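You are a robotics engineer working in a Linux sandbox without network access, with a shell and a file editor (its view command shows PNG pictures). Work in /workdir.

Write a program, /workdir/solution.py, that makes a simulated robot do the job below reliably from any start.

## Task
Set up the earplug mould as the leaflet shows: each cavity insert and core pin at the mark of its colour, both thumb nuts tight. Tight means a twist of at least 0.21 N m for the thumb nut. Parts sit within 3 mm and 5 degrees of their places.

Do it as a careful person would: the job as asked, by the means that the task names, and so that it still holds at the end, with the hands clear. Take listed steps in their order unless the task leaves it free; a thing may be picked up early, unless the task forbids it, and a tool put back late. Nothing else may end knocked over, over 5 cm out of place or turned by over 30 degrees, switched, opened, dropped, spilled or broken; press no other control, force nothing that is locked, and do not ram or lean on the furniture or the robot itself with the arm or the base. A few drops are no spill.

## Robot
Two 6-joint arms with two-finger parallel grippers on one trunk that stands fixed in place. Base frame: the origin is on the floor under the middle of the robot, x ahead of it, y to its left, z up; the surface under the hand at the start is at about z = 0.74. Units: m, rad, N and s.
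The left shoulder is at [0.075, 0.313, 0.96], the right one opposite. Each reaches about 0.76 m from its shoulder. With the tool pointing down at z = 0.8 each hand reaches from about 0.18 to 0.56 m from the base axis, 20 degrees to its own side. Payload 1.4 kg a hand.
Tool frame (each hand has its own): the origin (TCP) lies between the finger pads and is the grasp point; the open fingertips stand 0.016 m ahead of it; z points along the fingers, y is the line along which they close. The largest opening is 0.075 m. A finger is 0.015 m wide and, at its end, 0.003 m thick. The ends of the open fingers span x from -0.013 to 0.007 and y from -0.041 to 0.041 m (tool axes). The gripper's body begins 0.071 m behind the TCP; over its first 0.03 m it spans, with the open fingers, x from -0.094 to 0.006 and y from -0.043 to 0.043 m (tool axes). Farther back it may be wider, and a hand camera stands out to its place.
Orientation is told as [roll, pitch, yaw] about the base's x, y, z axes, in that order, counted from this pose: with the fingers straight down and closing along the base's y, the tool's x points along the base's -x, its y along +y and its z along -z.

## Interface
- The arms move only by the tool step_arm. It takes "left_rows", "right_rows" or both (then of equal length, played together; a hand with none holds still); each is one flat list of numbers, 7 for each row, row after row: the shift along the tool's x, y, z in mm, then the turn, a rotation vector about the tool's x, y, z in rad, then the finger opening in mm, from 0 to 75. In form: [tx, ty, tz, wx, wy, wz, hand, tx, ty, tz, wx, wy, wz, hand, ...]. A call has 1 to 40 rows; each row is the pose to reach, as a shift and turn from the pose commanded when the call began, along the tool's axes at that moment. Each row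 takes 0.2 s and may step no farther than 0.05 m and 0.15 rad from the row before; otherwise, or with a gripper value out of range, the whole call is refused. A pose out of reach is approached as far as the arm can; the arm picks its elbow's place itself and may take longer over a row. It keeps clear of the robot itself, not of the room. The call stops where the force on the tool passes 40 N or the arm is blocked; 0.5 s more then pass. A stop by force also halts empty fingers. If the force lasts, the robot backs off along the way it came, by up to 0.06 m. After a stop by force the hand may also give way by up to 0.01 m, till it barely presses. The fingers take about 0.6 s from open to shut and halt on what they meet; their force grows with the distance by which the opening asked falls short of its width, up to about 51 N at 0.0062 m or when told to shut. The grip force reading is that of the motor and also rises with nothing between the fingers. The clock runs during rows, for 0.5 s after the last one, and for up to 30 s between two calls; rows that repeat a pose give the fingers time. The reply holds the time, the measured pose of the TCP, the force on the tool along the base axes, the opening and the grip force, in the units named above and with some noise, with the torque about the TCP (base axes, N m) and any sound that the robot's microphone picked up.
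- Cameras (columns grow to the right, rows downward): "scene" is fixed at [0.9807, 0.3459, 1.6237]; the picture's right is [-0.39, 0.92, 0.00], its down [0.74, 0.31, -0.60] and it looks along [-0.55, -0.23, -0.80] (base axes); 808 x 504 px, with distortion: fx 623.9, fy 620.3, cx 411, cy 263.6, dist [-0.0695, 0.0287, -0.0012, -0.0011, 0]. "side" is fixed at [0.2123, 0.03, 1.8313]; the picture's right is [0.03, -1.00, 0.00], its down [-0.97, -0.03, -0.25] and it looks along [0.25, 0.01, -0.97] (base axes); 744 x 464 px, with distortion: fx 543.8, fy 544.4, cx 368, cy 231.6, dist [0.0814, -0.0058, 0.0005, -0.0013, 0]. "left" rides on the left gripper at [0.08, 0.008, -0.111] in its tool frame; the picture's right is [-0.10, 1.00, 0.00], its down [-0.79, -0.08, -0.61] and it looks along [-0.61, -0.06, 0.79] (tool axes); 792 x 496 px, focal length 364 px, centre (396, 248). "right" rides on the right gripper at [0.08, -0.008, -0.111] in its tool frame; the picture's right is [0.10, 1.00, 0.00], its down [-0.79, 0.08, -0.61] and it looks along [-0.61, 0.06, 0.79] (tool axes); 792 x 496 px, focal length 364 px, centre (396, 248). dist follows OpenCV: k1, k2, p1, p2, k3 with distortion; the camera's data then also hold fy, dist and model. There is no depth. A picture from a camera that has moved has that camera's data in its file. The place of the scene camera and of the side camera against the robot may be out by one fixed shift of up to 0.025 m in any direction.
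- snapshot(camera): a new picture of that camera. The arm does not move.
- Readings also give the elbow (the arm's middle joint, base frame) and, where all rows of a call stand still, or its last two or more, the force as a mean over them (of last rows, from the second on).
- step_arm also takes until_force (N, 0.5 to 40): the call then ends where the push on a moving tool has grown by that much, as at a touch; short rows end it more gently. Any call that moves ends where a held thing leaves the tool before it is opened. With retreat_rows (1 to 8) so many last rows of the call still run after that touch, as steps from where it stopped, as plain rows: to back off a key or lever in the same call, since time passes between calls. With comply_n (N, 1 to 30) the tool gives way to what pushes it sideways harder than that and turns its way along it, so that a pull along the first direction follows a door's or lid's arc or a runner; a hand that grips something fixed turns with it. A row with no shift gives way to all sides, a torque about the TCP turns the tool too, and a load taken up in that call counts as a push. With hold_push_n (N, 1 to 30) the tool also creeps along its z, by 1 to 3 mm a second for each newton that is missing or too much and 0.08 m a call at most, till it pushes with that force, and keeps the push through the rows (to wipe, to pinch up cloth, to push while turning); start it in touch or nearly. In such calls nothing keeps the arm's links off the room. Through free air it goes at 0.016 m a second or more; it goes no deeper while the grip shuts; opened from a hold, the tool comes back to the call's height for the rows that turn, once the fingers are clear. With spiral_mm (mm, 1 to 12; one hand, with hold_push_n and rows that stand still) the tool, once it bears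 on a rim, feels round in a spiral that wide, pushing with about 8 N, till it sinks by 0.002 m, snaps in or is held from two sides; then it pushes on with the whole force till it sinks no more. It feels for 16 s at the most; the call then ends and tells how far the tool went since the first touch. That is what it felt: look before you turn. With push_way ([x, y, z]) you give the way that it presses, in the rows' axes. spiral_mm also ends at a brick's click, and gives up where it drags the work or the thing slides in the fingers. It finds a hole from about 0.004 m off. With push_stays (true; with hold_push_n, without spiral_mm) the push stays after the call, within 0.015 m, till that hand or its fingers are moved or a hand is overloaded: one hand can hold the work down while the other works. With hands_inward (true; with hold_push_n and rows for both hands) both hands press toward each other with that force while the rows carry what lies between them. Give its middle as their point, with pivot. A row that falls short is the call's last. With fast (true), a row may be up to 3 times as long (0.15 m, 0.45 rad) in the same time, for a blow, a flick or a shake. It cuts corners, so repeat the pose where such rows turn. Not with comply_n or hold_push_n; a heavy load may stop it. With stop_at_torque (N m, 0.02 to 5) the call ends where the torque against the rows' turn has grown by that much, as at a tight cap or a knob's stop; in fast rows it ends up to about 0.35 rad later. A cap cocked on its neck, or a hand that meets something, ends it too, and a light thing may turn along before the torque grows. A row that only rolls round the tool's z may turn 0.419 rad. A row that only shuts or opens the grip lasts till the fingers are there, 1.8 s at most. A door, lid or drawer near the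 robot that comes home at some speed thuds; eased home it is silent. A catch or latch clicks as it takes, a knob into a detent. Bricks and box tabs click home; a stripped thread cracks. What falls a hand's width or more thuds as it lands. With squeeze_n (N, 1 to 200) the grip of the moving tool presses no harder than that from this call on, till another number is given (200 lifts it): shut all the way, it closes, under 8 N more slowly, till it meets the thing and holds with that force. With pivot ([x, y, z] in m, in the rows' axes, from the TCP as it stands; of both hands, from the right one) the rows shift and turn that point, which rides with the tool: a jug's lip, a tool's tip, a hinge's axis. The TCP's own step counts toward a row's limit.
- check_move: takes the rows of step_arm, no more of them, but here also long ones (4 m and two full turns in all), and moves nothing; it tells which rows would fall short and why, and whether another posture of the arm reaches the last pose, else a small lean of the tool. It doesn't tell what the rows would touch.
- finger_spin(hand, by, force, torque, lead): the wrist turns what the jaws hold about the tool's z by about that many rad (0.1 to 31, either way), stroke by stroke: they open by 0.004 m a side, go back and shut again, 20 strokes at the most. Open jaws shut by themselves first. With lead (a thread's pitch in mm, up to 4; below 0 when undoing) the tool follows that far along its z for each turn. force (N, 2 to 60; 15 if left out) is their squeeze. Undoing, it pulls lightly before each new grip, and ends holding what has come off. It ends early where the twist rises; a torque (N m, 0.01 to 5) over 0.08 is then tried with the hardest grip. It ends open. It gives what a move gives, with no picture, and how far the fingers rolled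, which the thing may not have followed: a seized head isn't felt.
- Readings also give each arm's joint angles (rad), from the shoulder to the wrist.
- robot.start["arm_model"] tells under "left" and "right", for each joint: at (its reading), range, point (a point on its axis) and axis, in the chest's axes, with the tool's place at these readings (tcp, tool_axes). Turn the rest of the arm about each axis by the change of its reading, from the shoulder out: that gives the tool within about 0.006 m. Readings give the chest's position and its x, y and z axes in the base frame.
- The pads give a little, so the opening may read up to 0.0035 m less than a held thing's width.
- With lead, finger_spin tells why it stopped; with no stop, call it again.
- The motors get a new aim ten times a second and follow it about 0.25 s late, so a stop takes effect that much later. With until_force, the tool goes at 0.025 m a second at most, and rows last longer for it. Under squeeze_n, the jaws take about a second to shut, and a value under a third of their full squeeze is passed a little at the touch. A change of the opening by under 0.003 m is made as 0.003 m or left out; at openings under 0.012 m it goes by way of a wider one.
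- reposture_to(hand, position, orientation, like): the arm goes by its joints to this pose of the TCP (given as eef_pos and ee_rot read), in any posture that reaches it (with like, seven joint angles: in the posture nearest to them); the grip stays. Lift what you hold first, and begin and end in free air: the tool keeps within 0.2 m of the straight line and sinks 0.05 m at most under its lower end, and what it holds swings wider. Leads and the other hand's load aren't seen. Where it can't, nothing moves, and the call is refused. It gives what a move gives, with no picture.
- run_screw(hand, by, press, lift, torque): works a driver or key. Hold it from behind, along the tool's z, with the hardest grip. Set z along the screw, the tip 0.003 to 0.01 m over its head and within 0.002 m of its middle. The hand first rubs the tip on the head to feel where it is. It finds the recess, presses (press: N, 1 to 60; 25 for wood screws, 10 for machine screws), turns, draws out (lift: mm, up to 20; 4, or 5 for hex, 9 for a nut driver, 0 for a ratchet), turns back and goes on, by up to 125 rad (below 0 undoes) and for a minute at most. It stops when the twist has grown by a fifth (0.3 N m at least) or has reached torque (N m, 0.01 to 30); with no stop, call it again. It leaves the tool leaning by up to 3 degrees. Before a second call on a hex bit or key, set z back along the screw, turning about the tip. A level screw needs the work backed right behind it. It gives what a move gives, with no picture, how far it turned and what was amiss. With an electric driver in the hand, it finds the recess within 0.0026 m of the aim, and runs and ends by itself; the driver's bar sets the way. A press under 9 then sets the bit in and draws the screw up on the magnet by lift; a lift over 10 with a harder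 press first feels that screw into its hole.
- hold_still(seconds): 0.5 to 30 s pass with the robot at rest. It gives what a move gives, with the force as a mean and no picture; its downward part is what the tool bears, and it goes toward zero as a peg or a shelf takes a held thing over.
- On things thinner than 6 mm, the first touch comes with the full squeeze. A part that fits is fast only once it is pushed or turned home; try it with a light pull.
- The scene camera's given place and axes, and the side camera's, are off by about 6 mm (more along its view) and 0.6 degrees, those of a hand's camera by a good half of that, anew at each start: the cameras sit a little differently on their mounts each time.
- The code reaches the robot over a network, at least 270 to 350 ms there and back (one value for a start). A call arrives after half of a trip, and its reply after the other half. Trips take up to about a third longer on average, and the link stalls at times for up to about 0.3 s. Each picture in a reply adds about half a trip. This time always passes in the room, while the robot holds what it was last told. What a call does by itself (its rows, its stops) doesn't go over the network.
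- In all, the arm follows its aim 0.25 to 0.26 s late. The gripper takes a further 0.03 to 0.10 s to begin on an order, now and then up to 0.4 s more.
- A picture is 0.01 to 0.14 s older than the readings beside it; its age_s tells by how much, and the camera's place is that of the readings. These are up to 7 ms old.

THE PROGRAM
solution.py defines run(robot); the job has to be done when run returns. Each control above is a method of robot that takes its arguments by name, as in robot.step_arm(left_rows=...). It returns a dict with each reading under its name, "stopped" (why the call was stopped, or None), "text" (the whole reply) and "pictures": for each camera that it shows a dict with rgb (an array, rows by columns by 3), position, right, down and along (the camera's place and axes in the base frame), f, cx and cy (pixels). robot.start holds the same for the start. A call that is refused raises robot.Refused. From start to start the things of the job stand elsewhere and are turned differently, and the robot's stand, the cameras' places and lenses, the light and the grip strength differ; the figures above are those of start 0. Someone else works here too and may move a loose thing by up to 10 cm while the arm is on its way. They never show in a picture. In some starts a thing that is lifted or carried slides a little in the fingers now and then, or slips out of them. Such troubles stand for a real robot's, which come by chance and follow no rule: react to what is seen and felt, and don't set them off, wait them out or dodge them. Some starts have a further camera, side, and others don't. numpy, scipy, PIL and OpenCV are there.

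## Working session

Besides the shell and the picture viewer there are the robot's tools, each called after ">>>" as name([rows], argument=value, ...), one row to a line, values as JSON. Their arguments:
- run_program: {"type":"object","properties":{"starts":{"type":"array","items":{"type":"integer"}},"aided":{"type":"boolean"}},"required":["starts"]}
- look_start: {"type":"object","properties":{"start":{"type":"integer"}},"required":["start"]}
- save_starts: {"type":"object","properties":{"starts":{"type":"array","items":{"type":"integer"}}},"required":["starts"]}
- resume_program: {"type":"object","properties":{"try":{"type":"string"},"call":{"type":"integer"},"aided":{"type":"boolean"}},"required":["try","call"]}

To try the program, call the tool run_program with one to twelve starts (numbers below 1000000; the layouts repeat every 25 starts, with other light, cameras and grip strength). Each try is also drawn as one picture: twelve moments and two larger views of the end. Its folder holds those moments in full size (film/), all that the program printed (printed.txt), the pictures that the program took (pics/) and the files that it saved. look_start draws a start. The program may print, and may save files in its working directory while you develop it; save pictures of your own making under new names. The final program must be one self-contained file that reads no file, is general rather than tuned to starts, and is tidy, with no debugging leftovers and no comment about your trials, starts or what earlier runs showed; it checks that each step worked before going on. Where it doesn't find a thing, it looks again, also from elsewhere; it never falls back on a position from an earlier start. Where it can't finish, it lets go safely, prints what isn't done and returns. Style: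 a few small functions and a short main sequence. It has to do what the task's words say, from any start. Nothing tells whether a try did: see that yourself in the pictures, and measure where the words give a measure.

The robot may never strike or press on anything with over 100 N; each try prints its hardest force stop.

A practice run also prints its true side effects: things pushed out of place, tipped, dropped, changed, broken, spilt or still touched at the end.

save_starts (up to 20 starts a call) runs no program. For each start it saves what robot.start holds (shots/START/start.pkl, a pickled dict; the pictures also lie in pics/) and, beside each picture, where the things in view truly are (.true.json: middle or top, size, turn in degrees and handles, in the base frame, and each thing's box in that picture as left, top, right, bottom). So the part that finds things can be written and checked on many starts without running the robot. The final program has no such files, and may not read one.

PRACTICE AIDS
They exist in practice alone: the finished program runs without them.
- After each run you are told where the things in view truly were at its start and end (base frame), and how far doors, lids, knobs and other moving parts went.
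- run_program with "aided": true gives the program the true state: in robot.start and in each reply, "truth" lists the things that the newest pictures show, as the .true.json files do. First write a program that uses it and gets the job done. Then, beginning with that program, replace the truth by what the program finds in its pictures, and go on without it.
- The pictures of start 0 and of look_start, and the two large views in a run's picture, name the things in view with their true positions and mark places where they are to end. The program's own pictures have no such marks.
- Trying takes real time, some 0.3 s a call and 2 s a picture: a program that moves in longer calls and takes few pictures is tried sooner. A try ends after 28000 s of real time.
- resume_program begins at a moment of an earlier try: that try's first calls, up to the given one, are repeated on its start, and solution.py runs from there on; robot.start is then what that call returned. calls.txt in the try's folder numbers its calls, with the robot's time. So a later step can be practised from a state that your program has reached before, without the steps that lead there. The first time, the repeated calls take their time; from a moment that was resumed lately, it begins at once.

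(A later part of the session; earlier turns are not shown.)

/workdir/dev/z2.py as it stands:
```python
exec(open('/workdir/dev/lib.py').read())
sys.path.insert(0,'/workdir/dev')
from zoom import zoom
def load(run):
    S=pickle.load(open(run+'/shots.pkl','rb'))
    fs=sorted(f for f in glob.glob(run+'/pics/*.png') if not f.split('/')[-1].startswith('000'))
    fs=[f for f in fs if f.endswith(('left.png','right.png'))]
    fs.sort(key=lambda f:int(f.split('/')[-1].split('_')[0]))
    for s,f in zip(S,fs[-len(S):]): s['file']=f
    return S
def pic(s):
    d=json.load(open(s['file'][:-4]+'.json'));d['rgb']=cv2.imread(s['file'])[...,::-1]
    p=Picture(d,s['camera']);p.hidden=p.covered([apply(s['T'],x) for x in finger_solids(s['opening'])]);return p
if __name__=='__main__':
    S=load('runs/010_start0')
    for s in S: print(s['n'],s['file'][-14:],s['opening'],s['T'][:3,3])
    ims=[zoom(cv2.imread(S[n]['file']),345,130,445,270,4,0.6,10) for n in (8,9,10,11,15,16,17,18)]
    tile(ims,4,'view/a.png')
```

```bash
cd /workdir; cat src/g_parts.py
```

```text
# ---------------------------------------------------------------- taking up the round parts

SLACK = 2.5 * MM
TURNS = np.array([0, 25, -25, 50, -50, 70, -70, 90, -90]) * DEG
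# Points on a finger and on the underside of the hand, in tool axes.
FINGER_SKIN = np.array([(x, y, z) for z, back, front, thick in ((16, -5, 5, 3.6), (6, -13, 6, 4.5), (-4, -22, 7, 5.5),
                                                                (-14, -30, 8, 7), (-30, -40, 10, 16))
                        for x in np.linspace(back, front, 6) for y in (0, thick)]) * MM
HAND_SKIN = np.array([(x, y, z) for x, z in ((-60, -60), (-94, -71), (-94, -101), (70, -85), (97, -98), (111, -116))
                      for y in np.linspace(-40, 40, 5)]) * MM


class Seat:
    """Where a part goes on the mould's uppermost plate.

    Counted up from that place, the part is a close fit from the height entry down, and the hand leaves it
    at the height rest. The fingers lean by lean degrees or more, so that the camera sees past them.
    """

    def __init__(self, part, place, entry, lean=0, rest=0.0):
        self.part, self.place, self.entry, self.lean, self.rest = part, np.array(place), entry, lean, rest
        self.tries = 0


def slant(grasp):
    """How far the fingers lean forward when the part that they hold so stands upright."""
    return np.arctan2(-grasp[0, 2], -grasp[2, 2])


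def clearance(T, gap, posts):
    """How near the hand comes to the bench or to upright cylinders (x, y, top, radius)."""
    fingers = [apply(T, (FINGER_SKIN + Y * gap / 2) * [1, side, 1]) for side in (-1, 1)]
    hand = apply(T, HAND_SKIN)
    points, posts = np.vstack(fingers + [hand])[:, None], np.array(posts)
    apart = np.maximum(norm(points[..., :2] - posts[:, :2], axis=2) - posts[:, 3], points[..., 2] - posts[:, 2])
    return min(apart.min(), hand[:, 2].min() - TABLE - 0.016)


def roomiest(arm, tools, gap, posts, rise, rank=lambda T: 0):
    """The first of these tool poses that is in reach and has room for the hand; None if none is in reach."""
    def order(T):
        room = clearance(T, gap, posts)
        return room < 0, rank(T) * (room >= 0), -min(room, 5 * MM)

    for T in sorted(tools, key=order):
        if arm.reaches(shifted(T, 0.012 * level(arm.bearing(T[:3, 3]))), rise) and arm.reaches(T):
            return T
    return None


def neighbours(picture, mould, point=None):
    """Upright cylinders that cover the mould and all coloured things but the one at point."""
    spots = picture.spots()
    if point is not None:
        own = picture.on_level(picture.project(point), TABLE + 0.026)
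        spots = [spot for spot in spots if norm(spot - own) > 0.014]
    return [np.r_[spot[:2], TABLE + 0.042, 0.012] for spot in spots] + mould.posts()


def pinching(part, T, R):
    """The tool pose, turned nearly by R, that pinches a part at pose T square to its axis."""
    R = swing(R[:, 1], R[:, 1] - T[:3, 2] * (T[:3, 2] @ R[:, 1])) @ R
    tip = apply(T, part.pinch) + R[:, 2] * 0.004
    return pose(R, tip + Z * max(part.lowest(T) + 0.004 - tip[2], 0) - R[:, 2] * TIP)


def least_slant(arm, mould, seat):
    """How far the fingers must lean to get to a seat."""
    tip = apply(mould.T, seat.place + seat.part.pinch - Z * 0.004)
    T = pointing(arm, tip + 0.015 * level(arm.bearing(tip)), seat.lean, rise=0.07)
    if T is None:
        raise Mishap(f"the place of the {seat.part.name} is out of reach")
    return angle_between(T[:3, 2], -Z)


def plan_grip(arm, mould, seat, T, posts):
    """The tool pose for taking up a part at T that comes nearest to suiting its seat; None if it is out of reach."""
    part, outward, least = seat.part, arm.bearing(T[:3, 3]), least_slant(arm, mould, seat)

    def unhandy(tool):
        held = slant(inv(tool) @ T)
        return round(max(max(least, 25 * DEG * (T[0, 3] > 0.52)) - held, held - 42 * DEG, 0) / (5 * DEG))

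    axes = [facing(outward + turn, lean * DEG) for turn in np.roll(TURNS, 2 - 2 * seat.tries)
            for lean in sorted(range(-45, 46, 5), key=abs)]
    tools = [pinching(part, T, R) for R in axes if abs(R[:, 1] @ T[:3, 2]) < 0.35]
    tool = roomiest(arm, tools, part.width + 0.014, posts, 0.055, unhandy)
    if tool is not None: log("  plan", part.name, T[:3, 3] * 1000, T[:3, 2], 'clear', round(clearance(tool, part.width + 0.014, posts) * 1000, 1), 'turn', round(wrap(heading(-tool[:3, 0]) - outward) / DEG), 'slant', round(slant(inv(tool) @ T) / DEG), tool[:3, 2])
    return tool


def loose_parts(picture, mould, part, likely=np.eye(3)):
    """The poses of such parts on the bench or on top of the mould, but for those that have been fitted."""
    picture = picture.without([apply(mould.T, part.body + place) for other, place in mould.fitted if other is part])
    return find_rounds(picture, part, likely, [(TABLE + 0.004, on_bench), (mould.z, mould.lies_under)])


def hover(arm, mould, seat, T, picture):
    """Go over a part that a picture shows at T and look again; gives its pose and a grip, or None."""
    part, posts = seat.part, []
    for _ in range(3):
        posts = [post for post in posts if norm(post[:2] - T[:2, 3]) > 0.03]
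        posts += neighbours(picture, mould, apply(T, part.middle))
        tool = plan_grip(arm, mould, seat, T, posts)
        if tool is None:
            break
        arm.gap = part.width + 0.014
        arm.travel(shifted(tool, Z * 0.045))
        picture, planned = arm.look(), T
        found = loose_parts(picture, mould, part, T[:3, :3])
        if not found:
            break
        T = min(found, key=lambda seen: norm(offset(seen, planned)[:3]))
        if norm(offset(T, planned)[:3]) < 0.02 and angle_between(T[:3, 2], planned[:3, 2]) < 10 * DEG:
            return T, tool
    return None


def take_up(arm, part, T, tool):
    """Close in on a part from above, looking on the way, and lift it."""
    R = tool[:3, :3]
    for height, doubt in (0.033, 9 * MM), (0.016, 3 * MM), (0, 0.4 * MM):
        arm.move(shifted(pinching(part, T, R), Z * height), 0.005)
        picture = arm.look()
        fit = fit_round(picture, part.loose(T), T, by_sight(picture, T, doubt, 0.5 * DEG))
        log("  near", part.name, fit.T[:3, 3] * 1000, fit.T[:3, 2], round(fit.share(), 2))
        if fit.share() < 0.45:
            raise Mishap(f"the {part.name} is not between the fingers")
        T = fit.T
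    if norm(offset(arm.T, pinching(part, T, R))[:3]) > 1.5 * MM:
        arm.settle(pinching(part, T, R), 1.2 * MM)
    arm.pinch(part)
    if part.loose(T) is not part and arm.opening > part.width - 0.9 * MM:  # the fingertips have caught its holder too
        arm.grip(part.width + 0.008)
        arm.settle(shifted(arm.T, Z * 2.5 * MM))
        arm.pinch(part)
    grasp = inv(arm.T) @ T
    axis, pinch = unit(grasp[:3, 2] * [1, 0, 1]), apply(grasp, part.pinch) * [1, 0, 1]
    arm.held, arm.grasp = part, pose(swing(Z, axis), pinch - axis * part.pinch[2])
    arm.move(shifted(arm.T, Z * 0.04), 0.004)
    look_holding(arm, doubt=2 * MM)


def take_seen(arm, mould, seat, picture):
    """Take up a part that a picture shows; False if it shows none within reach."""
    for T in loose_parts(picture, mould, seat.part):
        plan = hover(arm, mould, seat, T, picture)
        if plan:
            take_up(arm, seat.part, *plan)
            return True
    return False


def fetch(arms, mould, seat):
    """Search the bench for a part and take it up."""
    for arm in arms:
        make_way(arms, arm)
        if any(take_seen(arm, mould, seat, picture) for picture in views(arm)):
            return
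    raise Mishap(f"the {seat.part.name} is not to be seen within reach")


def put_down(arm, mould):
    """Set the held part on the bare bench, as upright as the hand can, or else with its top away from the middle."""
    part, lean = arm.held, slant(arm.grasp)
    arm.travel(pose(facing(0), (0.27, 0.34 * arm.sign, 0.93)))
    posts, tools = neighbours(look_holding(arm), mould, apply(arm.T @ arm.grasp, part.middle)), []
    for share, x, y in itertools.product((1, 0.8, 0.6, 0), (0.3, 0.27), (0.33, 0.39, 0.27)):
        T = pose(facing(np.copysign(np.pi / 2, lean) * arm.sign, share * np.clip(lean, -45 * DEG, 45 * DEG)))
        tools.append(shifted(T, [x, y * arm.sign, TABLE - min(part.lowest(T @ arm.grasp), T[2, 2] * TIP - 0.004)]))
    tool = roomiest(arm, tools, min(part.width + 0.014, OPEN), posts, 0.05)
    if tool is None:
        raise Mishap(f"there is no place to put the {part.name} down")
    log("  put down", tool[:3, 3] * 1000, tool[:3, 2], (tool @ arm.grasp)[:3, 2])
    arm.travel(shifted(tool, Z * 0.03))
    arm.move(shifted(tool, -Z * MM), 0.003)
    arm.let_go(min(part.width + 0.014, OPEN), 0.05)


# ---------------------------------------------------------------- setting them in

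def look_holding(arm, depth=-1.0, doubt=0.4 * MM):
    """A picture, from which the held part's place between the fingers is renewed."""
    picture, expected, part = arm.look(), arm.T @ arm.grasp, arm.held.sunk(depth)
    pinch = trusted(np.array([9, 0.5, 9]) * MM, np.array([0.5, 12, 0.5]) * DEG, arm.T[:3, :3])
    fit = fit_edges(picture, part, expected, pinch + by_sight(picture, expected, doubt, 0.5 * DEG), (3, 2, 2))
    for turn in (0.5 * DEG, 12 * DEG):
        if fit.share() < 0.78:
            trust = pinch + by_sight(picture, expected, 4 * MM, turn)
            start = None if part is LID else fit_patch(picture, part, expected, trust, (16, 8, 5, 3)).T
            slid = fit_edges(picture, part, expected, trust, (12, 8, 5, 3, 2) if part is LID else (3, 2, 2), start)
            log("   loose", round(fit.share(), 2), round(slid.share(), 2))
            fit = slid if slid.share() > fit.share() + 0.15 else fit
    log("   held", offset(inv(arm.T) @ fit.T, arm.grasp) * U6, round(fit.share(), 2))
    picture.hide([apply(fit.T, arm.held.body)])
    arm.grasp = inv(arm.T) @ fit.T
    return picture


def over_seat(arm, mould, place, R=None):
    """The tool pose, nearly turned by R, that stands the held part at a place of the mould."""
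    R = mould.T[:3, :3] @ arm.grasp[:3, :3].T if R is None else swing(R @ arm.grasp[:3, 2], mould.T[:3, 2]) @ R
    return pose(R, apply(mould.T, place) - R @ arm.grasp[:3, 3])


def standing(arm, mould, place):
    """Where the held part's foot is, counted from a place of the mould."""
    return apply(inv(mould.T) @ arm.T, arm.grasp[:3, 3]) - place


def watch(arm, mould, place):
    """Look at the held part and the mould; gives where the part stands against its place."""
    if not mould.track(look_holding(arm, -standing(arm, mould, np.zeros(3))[2])):
        log("lost track")
    log("  at", standing(arm, mould, place) * 1000)
    return standing(arm, mould, place)


def in_view(arm, mould, T):
    """How many of the mould's edge points the camera would see past the fingers at T."""
    eye = T @ arm.mount
    rays = apply(inv(eye) @ mould.T, mould.plate.edges(apply(inv(mould.T), eye[:3, 3]))[0][:, :3])
    x, y = rays[:, 0] / rays[:, 2], rays[:, 1] / rays[:, 2]
    return np.sum((y > -0.65) & (y < np.abs(x) - 0.2))


def approach(arm, mould, seat):
    """Bring the held part over its seat, turned for a better view at each new try; gives the tool's axes."""
    place, height = seat.place + Z * seat.rest, seat.entry - seat.rest + 0.02
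    outward = arm.bearing(apply(mould.T, place))
    axes = [facing(outward + turn * DEG, slant(arm.grasp)) for turn in range(-100, 101, 10)]
    tools = sorted((over_seat(arm, mould, place, R) for R in axes), key=lambda T: (
        20 * abs(wrap(heading(-T[:3, 0]) - outward)) - min(in_view(arm, mould, T), 80 + 50 * seat.tries)))
    T = roomiest(arm, tools, arm.held.width + 0.007, mould.posts(), height + 0.03)
    if T is None:
        raise Mishap(f"the place of the {arm.held.name} is out of reach")
    R = T[:3, :3]
    log("  place", 'clear', clearance(T, arm.held.width + 0.007, mould.posts()), 'turn', wrap(heading(-R[:, 0]) - outward) / DEG, 'view', in_view(arm, mould, T), 'slant', slant(arm.grasp) / DEG)
    aloft = over_seat(arm, mould, place * [0.5, 0.5, 1] + Z * (height + 0.045), R)
    arm.travel(shifted(aloft, 0.025 * level(heading(-R[:, 0]))))
    if not mould.see(arm, look_holding(arm)):
        mould.overview(arm)
    arm.travel(over_seat(arm, mould, place + Z * height, R), 0.85)
    return R


def touch_down(arm, mould, mouth, R):
    """Stand the held part on the mouth of its hole."""
    for height in (7 * MM, 3 * MM):
        arm.move(over_seat(arm, mould, mouth + Z * height, R), 0.003)
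        watch(arm, mould, mouth)
    arm.trim(over_seat(arm, mould, mouth, R), arm.grasp[:3, 3])
    arm.dip(max(standing(arm, mould, mouth)[2], 0) + 6 * MM)
    watch(arm, mould, mouth)
    log("  touch", standing(arm, mould, mouth)[2] * 1000)


def seek(arm, mould, mouth):
    """Slide the held part about on the rim of its hole; True once it has dropped in."""
    effort = 1.5
    for count in range(10):
        at = standing(arm, mould, mouth)
        log("   seek", at * 1000, round(effort, 1))
        if at[2] < -4 * MM or norm(at[:2]) > 3.5 * MM:
            break
        goal = level(2.4 * count) * 0.45 * MM * count ** 0.5
        way = unit((goal - at) * [1, 1, 0])
        shove = mould.T[:3, :3] @ way * effort
        arm.bear(shifted(arm.T, -Z * 2 * MM), [shove * share - Z * 2.5 for share in (0.4, 0.7, 0.85, 1, 1)])
        short = (goal - standing(arm, mould, mouth)) @ way + 0.5 * MM
        effort = np.clip(effort + 300 * np.clip(short, -2 * MM, 2 * MM), 0.5, 4)
    return standing(arm, mould, mouth)[2] < -4 * MM


def work_down(arm, mould, place, R):
    """Press the held part down its close fit, swaying it so that it does not bind; True once it is home."""
    home = over_seat(arm, mould, place - Z * 2 * MM, R)
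    arm.follow(arm.path(home, 0.002) or [arm.q], free=False)
    for count in range(10):
        before = standing(arm, mould, place)[2]
        sway = level(1.1 * count) * min(3 + count, 6)
        arm.bear(home, [sway * np.sin(turn * np.pi / 4) - Z * min(2 + count, 7) for turn in range(1, 9)])
        height = standing(arm, mould, place)[2]
        log("   down", before * 1000, height * 1000)
        if height < 3.5 * MM and before - height < 0.4 * MM:
            return True
    return False


def is_home(arm, mould, place):
    """Whether the held part is seen to stand upright at its place."""
    at = watch(arm, mould, place)
    return norm(at[:2]) < 4 * MM and at[2] < 4 * MM and angle_between((arm.T @ arm.grasp)[:3, 2], Z) < 9 * DEG


def set_in(arm, mould, seat):
    """Lower the held part into its seat."""
    rest, R = seat.place + Z * seat.rest, approach(arm, mould, seat)
    for attempt in range(4):
        mouth = seat.place + Z * seat.entry + level(120 * DEG * attempt) * 0.8 * MM * (attempt > 0)
        watch(arm, mould, rest)
        touch_down(arm, mould, mouth, R)
        if seek(arm, mould, mouth) and work_down(arm, mould, rest, R) and is_home(arm, mould, rest):
            return
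        arm.move(shifted(arm.T, Z * (0.015 - standing(arm, mould, mouth)[2])), 0.003)
    raise Mishap(f"the {seat.part.name} does not go in")


def sight_in(arm, mould, seat, heights):
    """The height over its place at which a part fits a new picture best, and how well, from 0 to 2."""
    picture, part = arm.look(), seat.part
    column = np.vstack([part.body + seat.place, part.body + seat.place + Z * seat.entry])
    mould.track(picture.without([apply(mould.T, column)]))
    trust, sights = trusted(np.array([0.35, 0.35, 2.5]) * MM, 0.8 * DEG), []
    for place in seat.place + np.outer(heights, Z):
        fit = fit_edges(picture, part.sunk(-place[2]), mould.T @ pose(p=place), trust, (4, 3, 2, 2))
        at = apply(inv(mould.T), fit.T[:3, 3]) - seat.place
        sights.append((at[2], (fit.share() + picture.tinted(part, fit.T)) * (norm(at[:2]) < 2 * MM)))
    log(" seated", np.array(max(sights, key=lambda sight: sight[1])) * [1000, 1])
    return max(sights, key=lambda sight: sight[1])


def height_seen(arm, mould, seat):
    """How high over its place a part is seen to stand in its seat; None if it is not in it."""
    height, score = sight_in(arm, mould, seat, np.arange(0, seat.entry + 3 * MM, 2.5 * MM))
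    return height if score > 1.35 else None


def check_seated(arm, mould, seat, rest):
    height = height_seen(arm, mould, seat)
    if height is None or height > rest + SLACK:
        raise Mishap(f"the {seat.part.name} is not down in its place")
    return height


def left_in(arms, mould, seat):
    """How high an earlier try has left a part in its seat; None if it is not in it."""
    seat.tries += 1
    if seat.tries == 1 or holder(arms):
        return None
    make_way(arms, arms[0])
    mould.visit(arms[0], 0.12)
    mould.visit(arms[0], 0.075, TURNS[seat.tries - 2], seat.place * [1, 1, 0])
    return height_seen(arms[0], mould, seat)


def holder(arms):
    return next((arm for arm in arms if arm.held), None)


def take_anew(arms, mould, seat):
    arm = holder(arms)
    put_down(arm, mould)
    if not take_seen(arm, mould, seat, arm.look()):
        fetch(arms, mould, seat)


def handy_hold(arms, mould, seat):
    """The arm that holds a part so that it can go to its seat; if need be it is put down and taken anew."""
    if not holder(arms):
        fetch(arms, mould, seat)
    elif seat.tries % 3 == 0:
        take_anew(arms, mould, seat)
    for _ in range(4):
        arm = holder(arms)
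        if least_slant(arm, mould, seat) - 12 * DEG < slant(arm.grasp) < 57 * DEG:
            return arm
        take_anew(arms, mould, seat)
    raise Mishap(f"the {seat.part.name} cannot be taken the right way up")


def seat_part(arms, mould, seat):
    """Get a round part into its seat, from wherever it is; gives the height at which it stands there."""
    height, arm, part = left_in(arms, mould, seat), arms[0], seat.part
    if height is not None:
        if height < seat.rest + SLACK:
            return height
        T = mould.T @ pose(p=seat.place + Z * height)
        tool = plan_grip(arm, mould, seat, T, mould.posts())
        if tool is None:
            raise Mishap(f"the {part.name} sticks out of reach")
        arm.gap = part.width + 0.014
        arm.travel(shifted(tool, Z * 0.045))
        take_up(arm, part, T, tool)
    arm = handy_hold(arms, mould, seat)
    set_in(arm, mould, seat)
    arm.let_go(part.width + 0.007, 0.04)
    return check_seated(arm, mould, seat, seat.rest)


def fit_part(arms, mould, seat):
    seat_part(arms, mould, seat)
    mould.add(seat.part, seat.place)
```

```bash
cd /workdir; cat src/h_lid.py src/i_nuts.py src/z_main.py; cat exp/full.py; cat dev/devtools.py; cat dev/trk.py
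```

```text
# ---------------------------------------------------------------- the lid

def find_lid(arm):
    """The pose of the lid, on the rails of its tray or lower down."""
    for picture in views(arm):
        fit = find_plate(picture, LID, TABLE + 0.024)
        if fit and on_bench(fit.T[:3, 3]):
            return fit.T
    raise Mishap("the lid is not to be seen")


def lid_hold(arm, mould, lid):
    """The tool's pose against the lid, across its middle, with which the arm can take it and lay it on the mould."""
    outward = arm.bearing(lid[:3, 3])
    for roll, lean, turn in itertools.product(range(0, 24, 3), (0, 10, -10, 20), (0, np.pi)):
        R = facing(turn, lean * DEG, np.sign(np.sin(outward - heading(lid[:3, 0]) - turn)) * roll * DEG)
        hold = pose(R, -Z * min(0.015 - 0.0003 * roll, max(lid[2, 3] - TABLE - 0.004, 0.007)) - R[:, 2] * TIP)
        if (arm.reaches(shifted(lid @ hold, 0.008 * level(outward)), 0.04) and arm.reaches(lid @ hold)
                and arm.reaches(mould.T @ pose(p=LID_SEAT) @ hold, 0.06)):
            return hold
    raise Mishap("the lid is out of reach")


def free_lid(arms, mould):
    """The pose of the loose lid; if it has fallen too near the bolster for a finger, the bolster is drawn aside."""
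    arm = arms[0]
    for _ in range(3):
        make_way(arms, arm)
        mould.visit(arm, 0.11)
        lid = find_lid(arm)
        at = apply(inv(mould.T), lid[:3, 3])
        if abs(at[1]) < 0.04 or clearance(lid @ lid_hold(arm, mould, lid), OPEN, mould.posts()) > 2 * MM:
            break
        stud = STUDS[int(at[0] > 0)]
        tow(arms[::-1], mould, stud, apply(mould.T, stud - Y * np.copysign(0.045, at[1]))[:2])
    return lid


def take_lid(arm, mould, lid):
    hold, arm.gap = lid_hold(arm, mould, lid), OPEN
    log("lid", lid[:3, 3] * 1000, heading(lid[:3, 0]) / DEG, lid[:3, 2], rotvec(hold[:3, :3] @ DOWN) / DEG)
    arm.travel(shifted(lid @ hold, Z * 0.04))
    fit = find_plate(arm.look(), LID, lid[2, 3], lid)
    if fit is None or norm(offset(fit.T, lid)[:3]) > 0.02:
        raise Mishap("the lid is no longer where it was")
    log("  near lid", fit.T[:3, 3] * 1000, fit.T[:3, 2], round(fit.share(), 2))
    arm.move(shifted(fit.T @ hold, Z * 0.017), 0.005)
    fit = fit_edges(arm.look(), LID, fit.T, fit.trust, (5, 3, 2, 2))
    log("  near lid", fit.T[:3, 3] * 1000, fit.T[:3, 2], round(fit.share(), 2))
    arm.settle(fit.T @ hold, 1.5 * MM)
    arm.pinch(LID)
    arm.held, arm.grasp, arm.load = LID, inv(arm.T) @ fit.T, 2.9
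    look_holding(arm)
    arm.move(shifted(arm.T, Z * 0.035), 0.004)
    look_holding(arm)


def lay_lid(arm, mould, seat):
    arm.travel(over_seat(arm, mould, seat.place + [0, 0.07, 0.06]))
    if not mould.see(arm, look_holding(arm)):
        mould.overview(arm)
    mouth = seat.place + Z * seat.entry
    for _ in range(4):
        arm.move(over_seat(arm, mould, mouth + [0, 0.045, 0.012]), 0.005)
        watch(arm, mould, seat.place)
        arm.move(over_seat(arm, mould, mouth + Z * 0.005), 0.003)
        arm.trim(over_seat(arm, mould, mouth), arm.grasp[:3, 3], 0.088)
        arm.dip(max(standing(arm, mould, mouth)[2], 0) + 8 * MM)
        if seek(arm, mould, mouth) and work_down(arm, mould, seat.place, None):
            arm.let_go(OPEN, 0.05)
            return check_seated(arm, mould, seat, 0)
        arm.move(shifted(arm.T, Z * (0.012 - standing(arm, mould, mouth)[2])), 0.003)
    raise Mishap("the lid does not go down over the studs")


def fit_lid(arms, mould, seat):
    height, arm = left_in(arms, mould, seat), arms[0]
    if height is None and not arm.held:
        take_lid(arm, mould, free_lid(arms, mould))
    elif height is not None and height > SLACK:
        take_lid(arm, mould, mould.T @ pose(p=seat.place + Z * height))
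    if arm.held:
        lay_lid(arm, mould, seat)
    mould.cover()


# ---------------------------------------------------------------- the thumb nuts

PITCH = 1.25 * MM
STROKE = 1.6
TWIST = 0.42  # N m at the wrist, which reads up to 0.1 N m more than the nut gets
WIND_UP = 0.085


def on_nut(arm, nut, yaw):
    """The upright tool pose that has a nut's knurl in the middle of the pads."""
    R = facing(arm.bearing(nut) + yaw)
    return pose(R, nut + Z * (0.004 + TIP) + R[:, 0] * 0.003)


def turning(arm, nut, yaw):
    """Joint angles that turn the tool about a nut to a yaw."""
    start, path = wrap(heading(-arm.T[:3, 0]) - arm.bearing(nut)), [arm.q]
    for turn in np.linspace(start, yaw, int(abs(yaw - start) / 0.13) + 2)[1:]:
        path.append(arm.solve(on_nut(arm, nut, turn), path[-1], loose=True))
    return path[1:]


def stroke(arm, nut):
    """Turn a nut on by half a turn with a light grip; False if it resists on the way."""
    arm.pinch(NUT, 25)
    for yaw in np.linspace(STROKE, -STROKE, 9)[1:]:
        aims = arm.aims(turning(arm, nut, yaw))[0]
        arm.send(aims + aims[-1:])
        twist = (aims[-1][5] - arm.q[5] - arm.lag[1, 5]) * STIFFNESS[5]
        log("   twist", round(twist, 2), round(arm.opening * 1000, 1))
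        if twist > 0.22:
            return False
    return True


def tighten(arm):
    """Lean on the nut with the hardest grip; True once it has borne the twist, False if it runs on."""
    arm.relax()
    arm.pinch(NUT)
    borne = []
    for _ in range(10):
        before = arm.q[5]
        arm.send([arm.resting() + WIND_UP * np.eye(6)[5]] * 3)
        twist = arm.reply[arm.side + "_wrist_torque"][2]
        log("   tighten", round((arm.q[5] - before) * 1000, 1), twist)
        borne = borne + [twist] if twist > TWIST and arm.q[5] - before < WIND_UP / 4 else []
        if len(borne) == 3:
            print(f"thumb nut tight: the wrist reads {np.mean(borne):.2f} N m")
            return True
        if twist < 0.15:
            break
    return False


def screw_down(arm, mould, seat, height):
    """Run a nut that stands at a height on its stud down to the lid, and tighten it."""
    arm.gap = 0.044
    arm.travel(shifted(on_nut(arm, apply(mould.T, seat.place), STROKE), Z * 0.035))
    for _ in range(24):
        height += np.clip(sight_in(arm, mould, seat, [height])[0] - height, -0.7 * MM, 0.7 * MM)
        nut = apply(mould.T, seat.place + Z * height)
        miss = norm(offset(on_nut(arm, nut, STROKE), arm.T)[:3])
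        if miss > 1.5 * MM:
            arm.settle(on_nut(arm, nut, STROKE), MM, 2)
        if miss > 0.01:
            continue
        if (not stroke(arm, nut) or height < MM) and tighten(arm):
            arm.let_go(0.044, 0.04)
            return check_seated(arm, mould, seat, 0)
        arm.relax()
        arm.grip(0.044)
        arm.follow(turning(arm, nut, STROKE), free=False, rest=2)
        height = max(height - PITCH / 2, 0)
    raise Mishap("the thumb nut does not come tight")


def fit_nut(arms, mould, seat):
    height = seat_part(arms, mould, seat)
    make_way(arms, arms[0])
    screw_down(arms[0], mould, seat, height)
    mould.add(NUT, seat.place)


# ---------------------------------------------------------------- the job

def steps(arms, mould):
    """The steps of the leaflet, in its order; the first arm that a step is given takes the lead in it."""
    left, right = arms, arms[::-1]
    yield "finding the bolster with the right hand", partial(calibrate, right, mould)
    yield "finding the bolster with the left hand", partial(calibrate, left, mould)
    yield "bolster", partial(bring_near, left, mould)
    for c, part in INSERTS.items():
        yield part.name, partial(fit_part, left, mould, Seat(part, (ROW[c], -0.002, -0.012), 0.012, lean=10))
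    yield "lid", partial(fit_lid, right, mould, Seat(LID, LID_SEAT, 0.024))
    for number, stud in zip(("first", "second"), STUDS):
        yield number + " thumb nut", partial(fit_nut, right, mould, Seat(NUT, stud * X, 0.014, rest=0.007))
    for c, part in PINS.items():
        yield part.name, partial(fit_part, left, mould, Seat(part, (ROW[c], -0.006, -0.022), 0.021, lean=25))
    yield "nozzle", partial(fit_part, right, mould, Seat(NOZZLE, (0, 0.017, -0.0088), 0.0088, lean=25))


def persist(step, arms):
    """Do a step, and after a mishap try it again."""
    for _ in range(6):
        try:
            step()
            return True
        except Mishap as mishap:
            print("trouble:", mishap)
            log("TROUBLE", mishap)
            for arm in arms:
                arm.recover()
    return False


def run(robot):
    arms, mould = [Arm(robot, side) for side in ("left", "right")], Mould()
    work = list(steps(arms, mould))
    while work and persist(work[0][1], arms):
        work.pop(0)
    for arm in arms:
        persist(lambda: arm.held and put_down(arm, mould), arms)
        persist(arm.park, arms)
    print("not done: " + ", ".join(name for name, _ in work) if work else "the mould is set up")
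_persist = persist
def persist(step, arms):
    robot = arms[0].robot
    if hasattr(step, 'func'):
        log("STEP", step.func.__name__, step.args[2].part.name if len(step.args) > 2 else '', 'call', robot._n - 1)
        checkpoint(robot, 'c%d' % (robot._n - 1), arms, step.args[1], quiet=True)
    return _persist(step, arms)
_run = run
def run(robot):
    try: _run(robot)
    finally: save()


# ---- development only
import pickle, time
np.set_printoptions(precision=2, suppress=True, linewidth=170)
U6 = np.r_[[1000] * 3, [57.3] * 3]
SHOTS, MOVES, LOG = [], [], []
def log(*a):
    LOG.append(f"[{len(SHOTS) - 1}] " + " ".join(str(x) for x in a))
_look = Arm.look
def look_logged(self):
    p = _look(self)
    p.info = dict(side=self.side, T=self.T, camera=p.camera, opening=self.opening, time=self.reply["time"], q=self.q, n=len(SHOTS),
                  call=self.robot._n - 1, grasp=self.grasp, held=getattr(self.held, 'name', None), mould=None if not MOULD else (MOULD[0].T, MOULD[0].plate.__dict__, MOULD[0].trust))
    SHOTS.append(p.info)
    return p
Arm.look = look_logged
MOULD = []
_minit = Mould.__init__
def minit(self):
    _minit(self); MOULD[:] = [self]
Mould.__init__ = minit
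_follow = Arm.follow
def follow_logged(self, path, force=(0, 0, 0), free=True, **k):
    before, lag = self.q.copy(), self.lag.copy()
    aims, way = self.aims(path, force)
    _follow(self, path, force, free, **k)
    MOVES.append(dict(side=self.side, before=before, path=np.array(path), aim=aims[-1], way=way, q=self.q.copy(), free=free, force=force, lag=lag,
                      motor=np.array(self.reply[self.side + "_joint angles"])[JOINTS], levers=self.levers(self.q), held=getattr(self.held, 'name', None)))
Arm.follow = follow_logged
def save():
    pickle.dump(SHOTS, open('shots.pkl', 'wb')); pickle.dump(MOVES, open('moves.pkl', 'wb')); open('log.txt', 'w').write("\n".join(LOG) + "\n")
def checkpoint(robot, name, arms, mould, quiet=False):
    state = dict(arms=[{k: getattr(v, 'name', v) if k in ('held',) else v for k, v in a.__dict__.items() if k not in ('robot', 'watched')} for a in arms],
                 mould={k: v.__dict__ if k == 'plate' else [(p.name, x) for p, x in v] if k == 'fitted' else v for k, v in mould.__dict__.items()})
    pickle.dump(state, open(name + '.pkl', 'wb'))
    if not quiet: print('CHECKPOINT', name, 'call', robot._n - 1)
def restore(robot, path):
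    st = pickle.load(open(path, 'rb')); named = {p.name: p for p in [*INSERTS.values(), *PINS.values(), NUT, NOZZLE, LID, BOLSTER]}
    arms = []
    for d in st['arms']:
        a = Arm.__new__(Arm); a.__dict__.update(d); a.robot, a.watched, a.held = robot, None, named.get(d['held']); arms.append(a)
    for a in arms: a.__dict__.setdefault('stray', np.zeros(3))
    m = Mould(); m.__dict__.update(st['mould']); m.fitted = [(named[p], x) for p, x in m.fitted]; m.plate = Plate.__new__(Plate); m.plate.__dict__.update(st['mould']['plate'])
    return arms, m
__name__='x'
exec(open('/workdir/dev/z2.py').read())
import re
PARTS={p.name:p for p in [*INSERTS.values(),*PINS.values(),NUT,NOZZLE,LID]}
for run in sorted(glob.glob('runs/04[568]_*')+glob.glob('runs/05[34]_*')):
    L=open(run+'/log.txt').read().split('\n'); S=None
    for i,l in enumerate(L):
        if '  at [' in l and ('lost' in L[i-1] or float(L[i-1].split()[-2])<0.62):
            S=S or load(run); n=int(l[1:l.index(']')]); s=S[n]; P=pic(s); part=PARTS[s['held']]
            P.hide([apply(s['T']@S[n+1]['grasp'],part.body)])
            m=Mould(); m.T,d,m.trust=s['mould']; m.plate=Plate.__new__(Plate); m.plate.__dict__.update(d); m.z=BOLSTER_TOP+(0.026 if m.plate.name=='lid' else 0)
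            anchor = trusted(np.array([1, 1, 2 * MM]), np.array([0.7 * DEG, 0.7 * DEG, 1]))
            guess = nudged(m.T, np.linalg.solve(m.trust + anchor, anchor @ offset(m.levelled(m.T), m.T)))
            out=[]
            for trust,reaches in (m.trust+anchor,(4,3,2,2)),(m.trust+anchor,(10,6,4,2,2)),(trusted(3*MM,1*DEG)+anchor,(10,6,4,2,2)),(trusted(3*MM,1*DEG)+anchor,(16,12,8,5,3,2,2)):
                f=fit_edges(P,m.plate,guess,trust,reaches); out.append('%.2f %s'%(f.share(),(offset(f.T,m.T)[:3]*1000).round(1)))
            print(run[5:8],run[-2:],n,part.name[-4:],' | '.join(out).replace('  ',' '))
```

```bash
cd /workdir; sed -e 's/<0.62/<0.8/' -e 's/(m.trust+anchor,(10,6,4,2,2)),(trusted(3\*MM,1\*DEG)+anchor,(10,6,4,2,2)),//' -e "s/glob.glob('runs\/04\[568\]_\*')+//" dev/trk.py > dev/trk2.py; time python3 dev/trk2.py | head -120
```

```text
053 63 162  pin 0.78 [ 0.4 -0.7 1.9] | 0.90 [ 0.3 -1.  1.7]
053 64 47 sert 0.79 [ 0.3 -0.7 0.6] | 0.78 [ 0.3 -0.6 0.7]
053 64 48 sert 0.76 [-0.1 0.2 0.1] | 0.76 [-0.1 0.2 0.1]
053 64 49 sert 0.76 [-0.2 0.1 -0.5] | 0.75 [-0.2 0.1 -0.6]
053 64 50 sert 0.71 [ 0.1 0.1 -0.1] | 0.71 [ 0.1 0.1 -0.1]
053 64 76 sert 0.79 [-0.6 -0.2 0.9] | 0.95 [-0.7 -0.7 0.9]
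053 65 61 sert 0.57 [-1.1 -0.4 -1. ] | 0.96 [-3. -0.9 -1.6]
053 65 62 sert 0.61 [-0.6 0.1 1.1] | 0.90 [-1.9 -0.5 0.5]
053 65 63 sert 0.59 [-0.3 0.4 0.2] | 0.92 [-1.4 -0.4 -0.6]
053 65 64 sert 0.59 [-0.6 0.3 -0.2] | 0.90 [-1.7 -0.8 -1.4]
053 65 65 sert 0.62 [-0.2 -0.6 -0.9] | 0.85 [-0.6 -0.7 -1.1]
053 65 74 sert 0.69 [-1.6 -0.6 -1.3] | 0.90 [-2.9 -0.7 -1.4]
053 65 75 sert 0.66 [-0.4 -0.  0.6] | 0.81 [-1.1 -0.3 0.5]
053 65 76 sert 0.75 [-0.7 -0.6 -0.4] | 0.88 [-0.7 -0.2 -0.2]
053 66 157  pin 0.19 [ 0.1 -0.8 0.3] | 0.96 [-5.1 -0.3 0.1]
053 66 158  pin 0.07 [-0.2 0.1 -0.1] | 0.97 [-4.9 -0.7 0.4]
053 66 159  pin 0.07 [-0.4 0.1 -0.3] | 0.96 [-4.8 -0.7 0.8]
053 66 160  pin 0.14 [-0. -0.7 0.1] | 0.97 [-5. -0.2 -0. ]
053 68 59 sert 0.70 [-1.7 0.2 0.7] | 0.95 [-2.2 0.2 0.7]
053 68 191  pin 0.53 [-1.1 0.9 0.8] | 0.92 [-1.8 -0.1 1.8]
053 68 192  pin 0.53 [0. 0.3 0. ] | 0.94 [-0.9 -1.2 1.1]
053 68 193  pin 0.58 [-0.1 0.4 0.4] | 0.94 [-0.8 -1.1 1.1]
053 68 205 zzle 0.63 [ 0.9 1.4 -0.5] | 0.86 [0.1 2.3 0.7]
053 69 197  pin 0.73 [ 0.1 -0.2 -0.2] | 0.77 [ 0. -0.3 -0.2]
053 70 86 lid 0.55 [-0.8 1.1 1.5] | 0.91 [-1.4 1.5 1.9]
054 79 236 zzle 0.76 [-1.2 0.3 -0.3] | 0.77 [-1.5 0.6 -0.5]
054 82 40 sert 0.60 [-1.8 -1.3 -0. ] | 0.95 [-2.2 -1.9 -0.5]
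054 82 202  pin 0.78 [ 0.2 -0.3 0. ] | 0.80 [ 0.2 -0.3 0. ]
054 82 215  pin 0.79 [-0.3 0.2 -0.1] | 0.78 [-0.3 0.1 -0.1]
054 82 243 zzle 0.79 [-1.5 0.2 -1.3] | 0.82 [-1.5 0.3 -1.4]
054 83 32 sert 0.32 [-0.4 0.1 -0.4] | 0.79 [-3.7 -1.7 1.7]
054 83 33 sert 0.30 [-0.6 -0. -0.2] | 0.78 [-3.9 -1.3 1.7]
054 83 34 sert 0.25 [-0.  0.1 -0.6] | 0.76 [-3.4 -1.4 1.8]
054 83 35 sert 0.25 [-0.5 -1.3 -0.8] | 0.78 [-3.6 -1.3 1.3]
054 83 36 sert 0.77 [ 0.2 -0.1 1.7] | 0.78 [0.1 0.1 1.9]
054 83 37 sert 0.76 [ 0.2 -0.2 0.6] | 0.77 [ 0.2 -0.1 0.6]
054 83 38 sert 0.74 [-0.8 0.8 -1.1] | 0.75 [-0.8 0.8 -1.1]
054 83 79 sert 0.74 [-0.7 0.3 -1.1] | 0.74 [-0.8 0.2 -1.2]
054 83 80 sert 0.75 [-1.  0.3 -0.8] | 0.74 [-1.  0.2 -0.9]
054 83 166  pin 0.51 [-1.1 0.5 0.5] | 0.95 [-1.8 -1.9 0.4]
054 83 180  pin 0.51 [-0.3 -0.2 0.8] | 0.95 [-1.8 -2.2 3.1]
054 83 204  pin 0.59 [-2.5 -0.8 0.7] | 0.76 [-2.9 -0.9 1. ]
054 83 205  pin 0.79 [-1.6 -0.7 -0.6] | 0.81 [-1.8 -0.6 -0.6]
054 83 208  pin 0.79 [-1. -0.2 0.2] | 0.81 [-1.1 -0.1 0.2]
054 90 61 sert 0.53 [-1.5 -0.3 0.4] | 0.85 [-2.3 -0.9 -0.4]
054 90 74 sert 0.72 [-1.7 0.2 -0.7] | 0.90 [-2.4 -0.6 -1.3]
054 90 208  pin 0.30 [ 0.9 0.5 -0. ] | 0.93 [-0.5 -1.1 -3. ]
054 90 212  pin 0.47 [ 0.5 -0. -0.8] | 0.58 [-0.9 -0.8 -1. ]
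054 90 243 zzle 0.72 [0.7 1.6 0.9] | 0.74 [0.1 2.3 1.6]
054 91 212  pin 0.21 [-0. -0.7 -0.5] | 0.71 [-1.1 -0.8 -3.3]
054 91 213  pin 0.76 [0.4 0.5 1.1] | 0.76 [ 0.3 -0.4 0.9]
054 91 214  pin 0.77 [-0.4 -0.9 -0.6] | 0.78 [-0.5 -1.4 -0.7]
054 91 216  pin 0.53 [ 0.3 0.4 -0.3] | 0.75 [-0.6 -2. -0.7]
054 91 249 zzle 0.67 [-0.8 -0.2 -0.4] | 0.66 [-1. -0.2 -0.6]
054 91 250 zzle 0.67 [ 0.3 -0.1 0.3] | 0.68 [ 0.3 -0.1 0.3]
054 91 251 zzle 0.76 [-0.1 -0.5 -0.3] | 0.77 [-0.2 -0.5 -0.4]
054 91 252 zzle 0.67 [-0.9 -0.6 -0.3] | 0.76 [-1.7 -0.3 -0.9]
054 91 253 zzle 0.76 [-0.1 0.4 -0.8] | 0.78 [-0.3 0.5 -1. ]
054 97 66 sert 0.74 [-2.1 -0.8 -0.4] | 0.92 [-2.2 -1.3 -1.1]
054 97 261 zzle 0.30 [-1.2 0.4 -0.7] | 0.88 [-2.2 -2. -3.4]
054 97 262 zzle 0.34 [-1.4 0.3 -1.1] | 0.79 [-2.6 -1.7 -3.6]
054 97 263 zzle 0.24 [-0.9 0.3 -0.3] | 0.77 [-2.8 -2.2 -3.6]
054 97 264 zzle 0.22 [-0.8 0.1 -0.6] | 0.78 [-3. -2.1 -3.6]
054 97 265 zzle 0.22 [-0.1 -0.1 0.1] | 0.24 [-0.8 0.5 -1.6]
real	0m9.160s
user	0m8.881s
sys	0m0.325s
```

```bash
cd /workdir; cat dev/towsim5.py; cat dev/moved.py
```

```text
__name__='x'
exec(open('/workdir/dev/towsim2.py').read())
RE=rectangle(0,0,210,68,(16,6))[:,:3]
def make(D2=0.09,TH=0.06,A2=55,SW=80,S=-15,D1=0.0,C=0.0,K=0.0):
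    def f(T,lane):
        near, far = sorted(STUDS, key=lambda stud: apply(T, stud)[0])
        front, back = apply(T, near), apply(T, far)
        angle = heading(back - front)
        if front[0] > FRONT + 0.04: return near, np.array([FRONT - 0.01, lane-D1+np.clip(front[1]-lane,-C,C)-K*np.sin(angle)]),1
        side = 1 if angle > S*DEG else -1
        if abs(angle) < A2*DEG:
            if side*(front[1]-lane) > -TH: return near, np.array([FRONT - 0.01, lane-side*D2]),2
            return far, (front + norm(back - front) * level(side*SW * DEG))[:2],3
        way = np.sign(ASIDE - T[1, 3])
        return max(STUDS, key=lambda stud: way * apply(T, stud)[1]), np.array([FRONT, ASIDE + way * 0.088]),4
    return f
def noisy(f,N=12):
    global TRAIL
    rng=np.random.default_rng(0); res=[]; bad=[]; ends=[]
    for i,(arms,T0,trays) in enumerate(L):
      if len(trays)<2: continue
      for rep in range(N):
        mid=np.mean([t[1,3] for t in trays])+rng.uniform(-.012,.012)
        T=T0; clear=[1,1];minx=1;n=0
        for k in range(8):
            if stretch(arms,T)<1: break
            stud,goal,stage=f(T,mid); TRAIL=rng.uniform(0.16,0.28)
            way=unit(goal-apply(T,stud)[:2]); goal=goal-way*rng.uniform(-0.003,0.015)+rng.uniform(-0.004,0.004,2)
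            ps=trail(T,stud,goal);n+=1
            P=np.vstack([apply(B,RE) for B in ps[::2]+ps[-1:]])
            for j,tr in enumerate(trays):
                c=(np.abs(apply(inv(tr),P)[:,:2]).max(axis=1)-.11).min(); clear[j]=min(clear[j],c)
                if c<0.0: bad.append((i,stage,j))
            minx=min(minx,P[:,0].min()); T=B=ps[-1]
        res.append((clear[0]*1000,clear[1]*1000,minx*1000,n))
    res=np.array(res); c=res[:,:2].min(axis=1)
    import collections
    print('insert',np.percentile(res[:,0],[0,3,10]).round(),'plate',np.percentile(res[:,1],[0,3,10]).round(),'touch',(c<0).mean().round(3),'minx',res[:,2].min().round(),'tows',np.bincount(res[:,3].astype(int)),dict(collections.Counter(bad)))
for kw in eval(sys.argv[1]):
    print(kw,end=' '); noisy(make(**kw))
exec(open('/workdir/dev/lib.py').read())
import re
for run in sorted(sum((glob.glob(f'runs/{p}*') for p in sys.argv[1:]),[])):
    n=int(run.split('start')[1])%25; th=things(n); out=[]
    S=pickle.load(open(run+'/shots.pkl','rb')); L=open(run+'/log.txt').read().split('\n'); cur=None; last=None; dropped=False
    for l in L:
        m=re.search(r'STEP (\w+) (.*) call',l)
        if m:
            cur=m.group(2); dropped=False
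            if m.group(1)=='bring_near':
                k=int(l[1:l.index(']')]); b=[t for t in th if 'bolster' in t['name']]
                d=norm(S[k+1]['mould'][0][:2,3]-b[0]['centre'][:2])
                if d>0.025: out.append(('bolster',round(d*1000)))
        if 'left the tool' in l: dropped=True
        m=re.search(r'near [a-z ]+\[(.*?)\]',l)
        if m: last=np.array([float(x) for x in m.group(1).split()])/1000
        if 'gripped' in l and last is not None and not dropped:
            key=cur.split()[-1]; d=min(norm(last[:2]-t['centre'][:2]) for t in th if key in t['name'] and 'tray' not in t['name'])
            if d>0.022: out.append((cur,round(d*1000)))
            last=None
    print(run[5:],out,'drops',sum('left the tool' in l and 'TROUBLE' in l for l in L))
```

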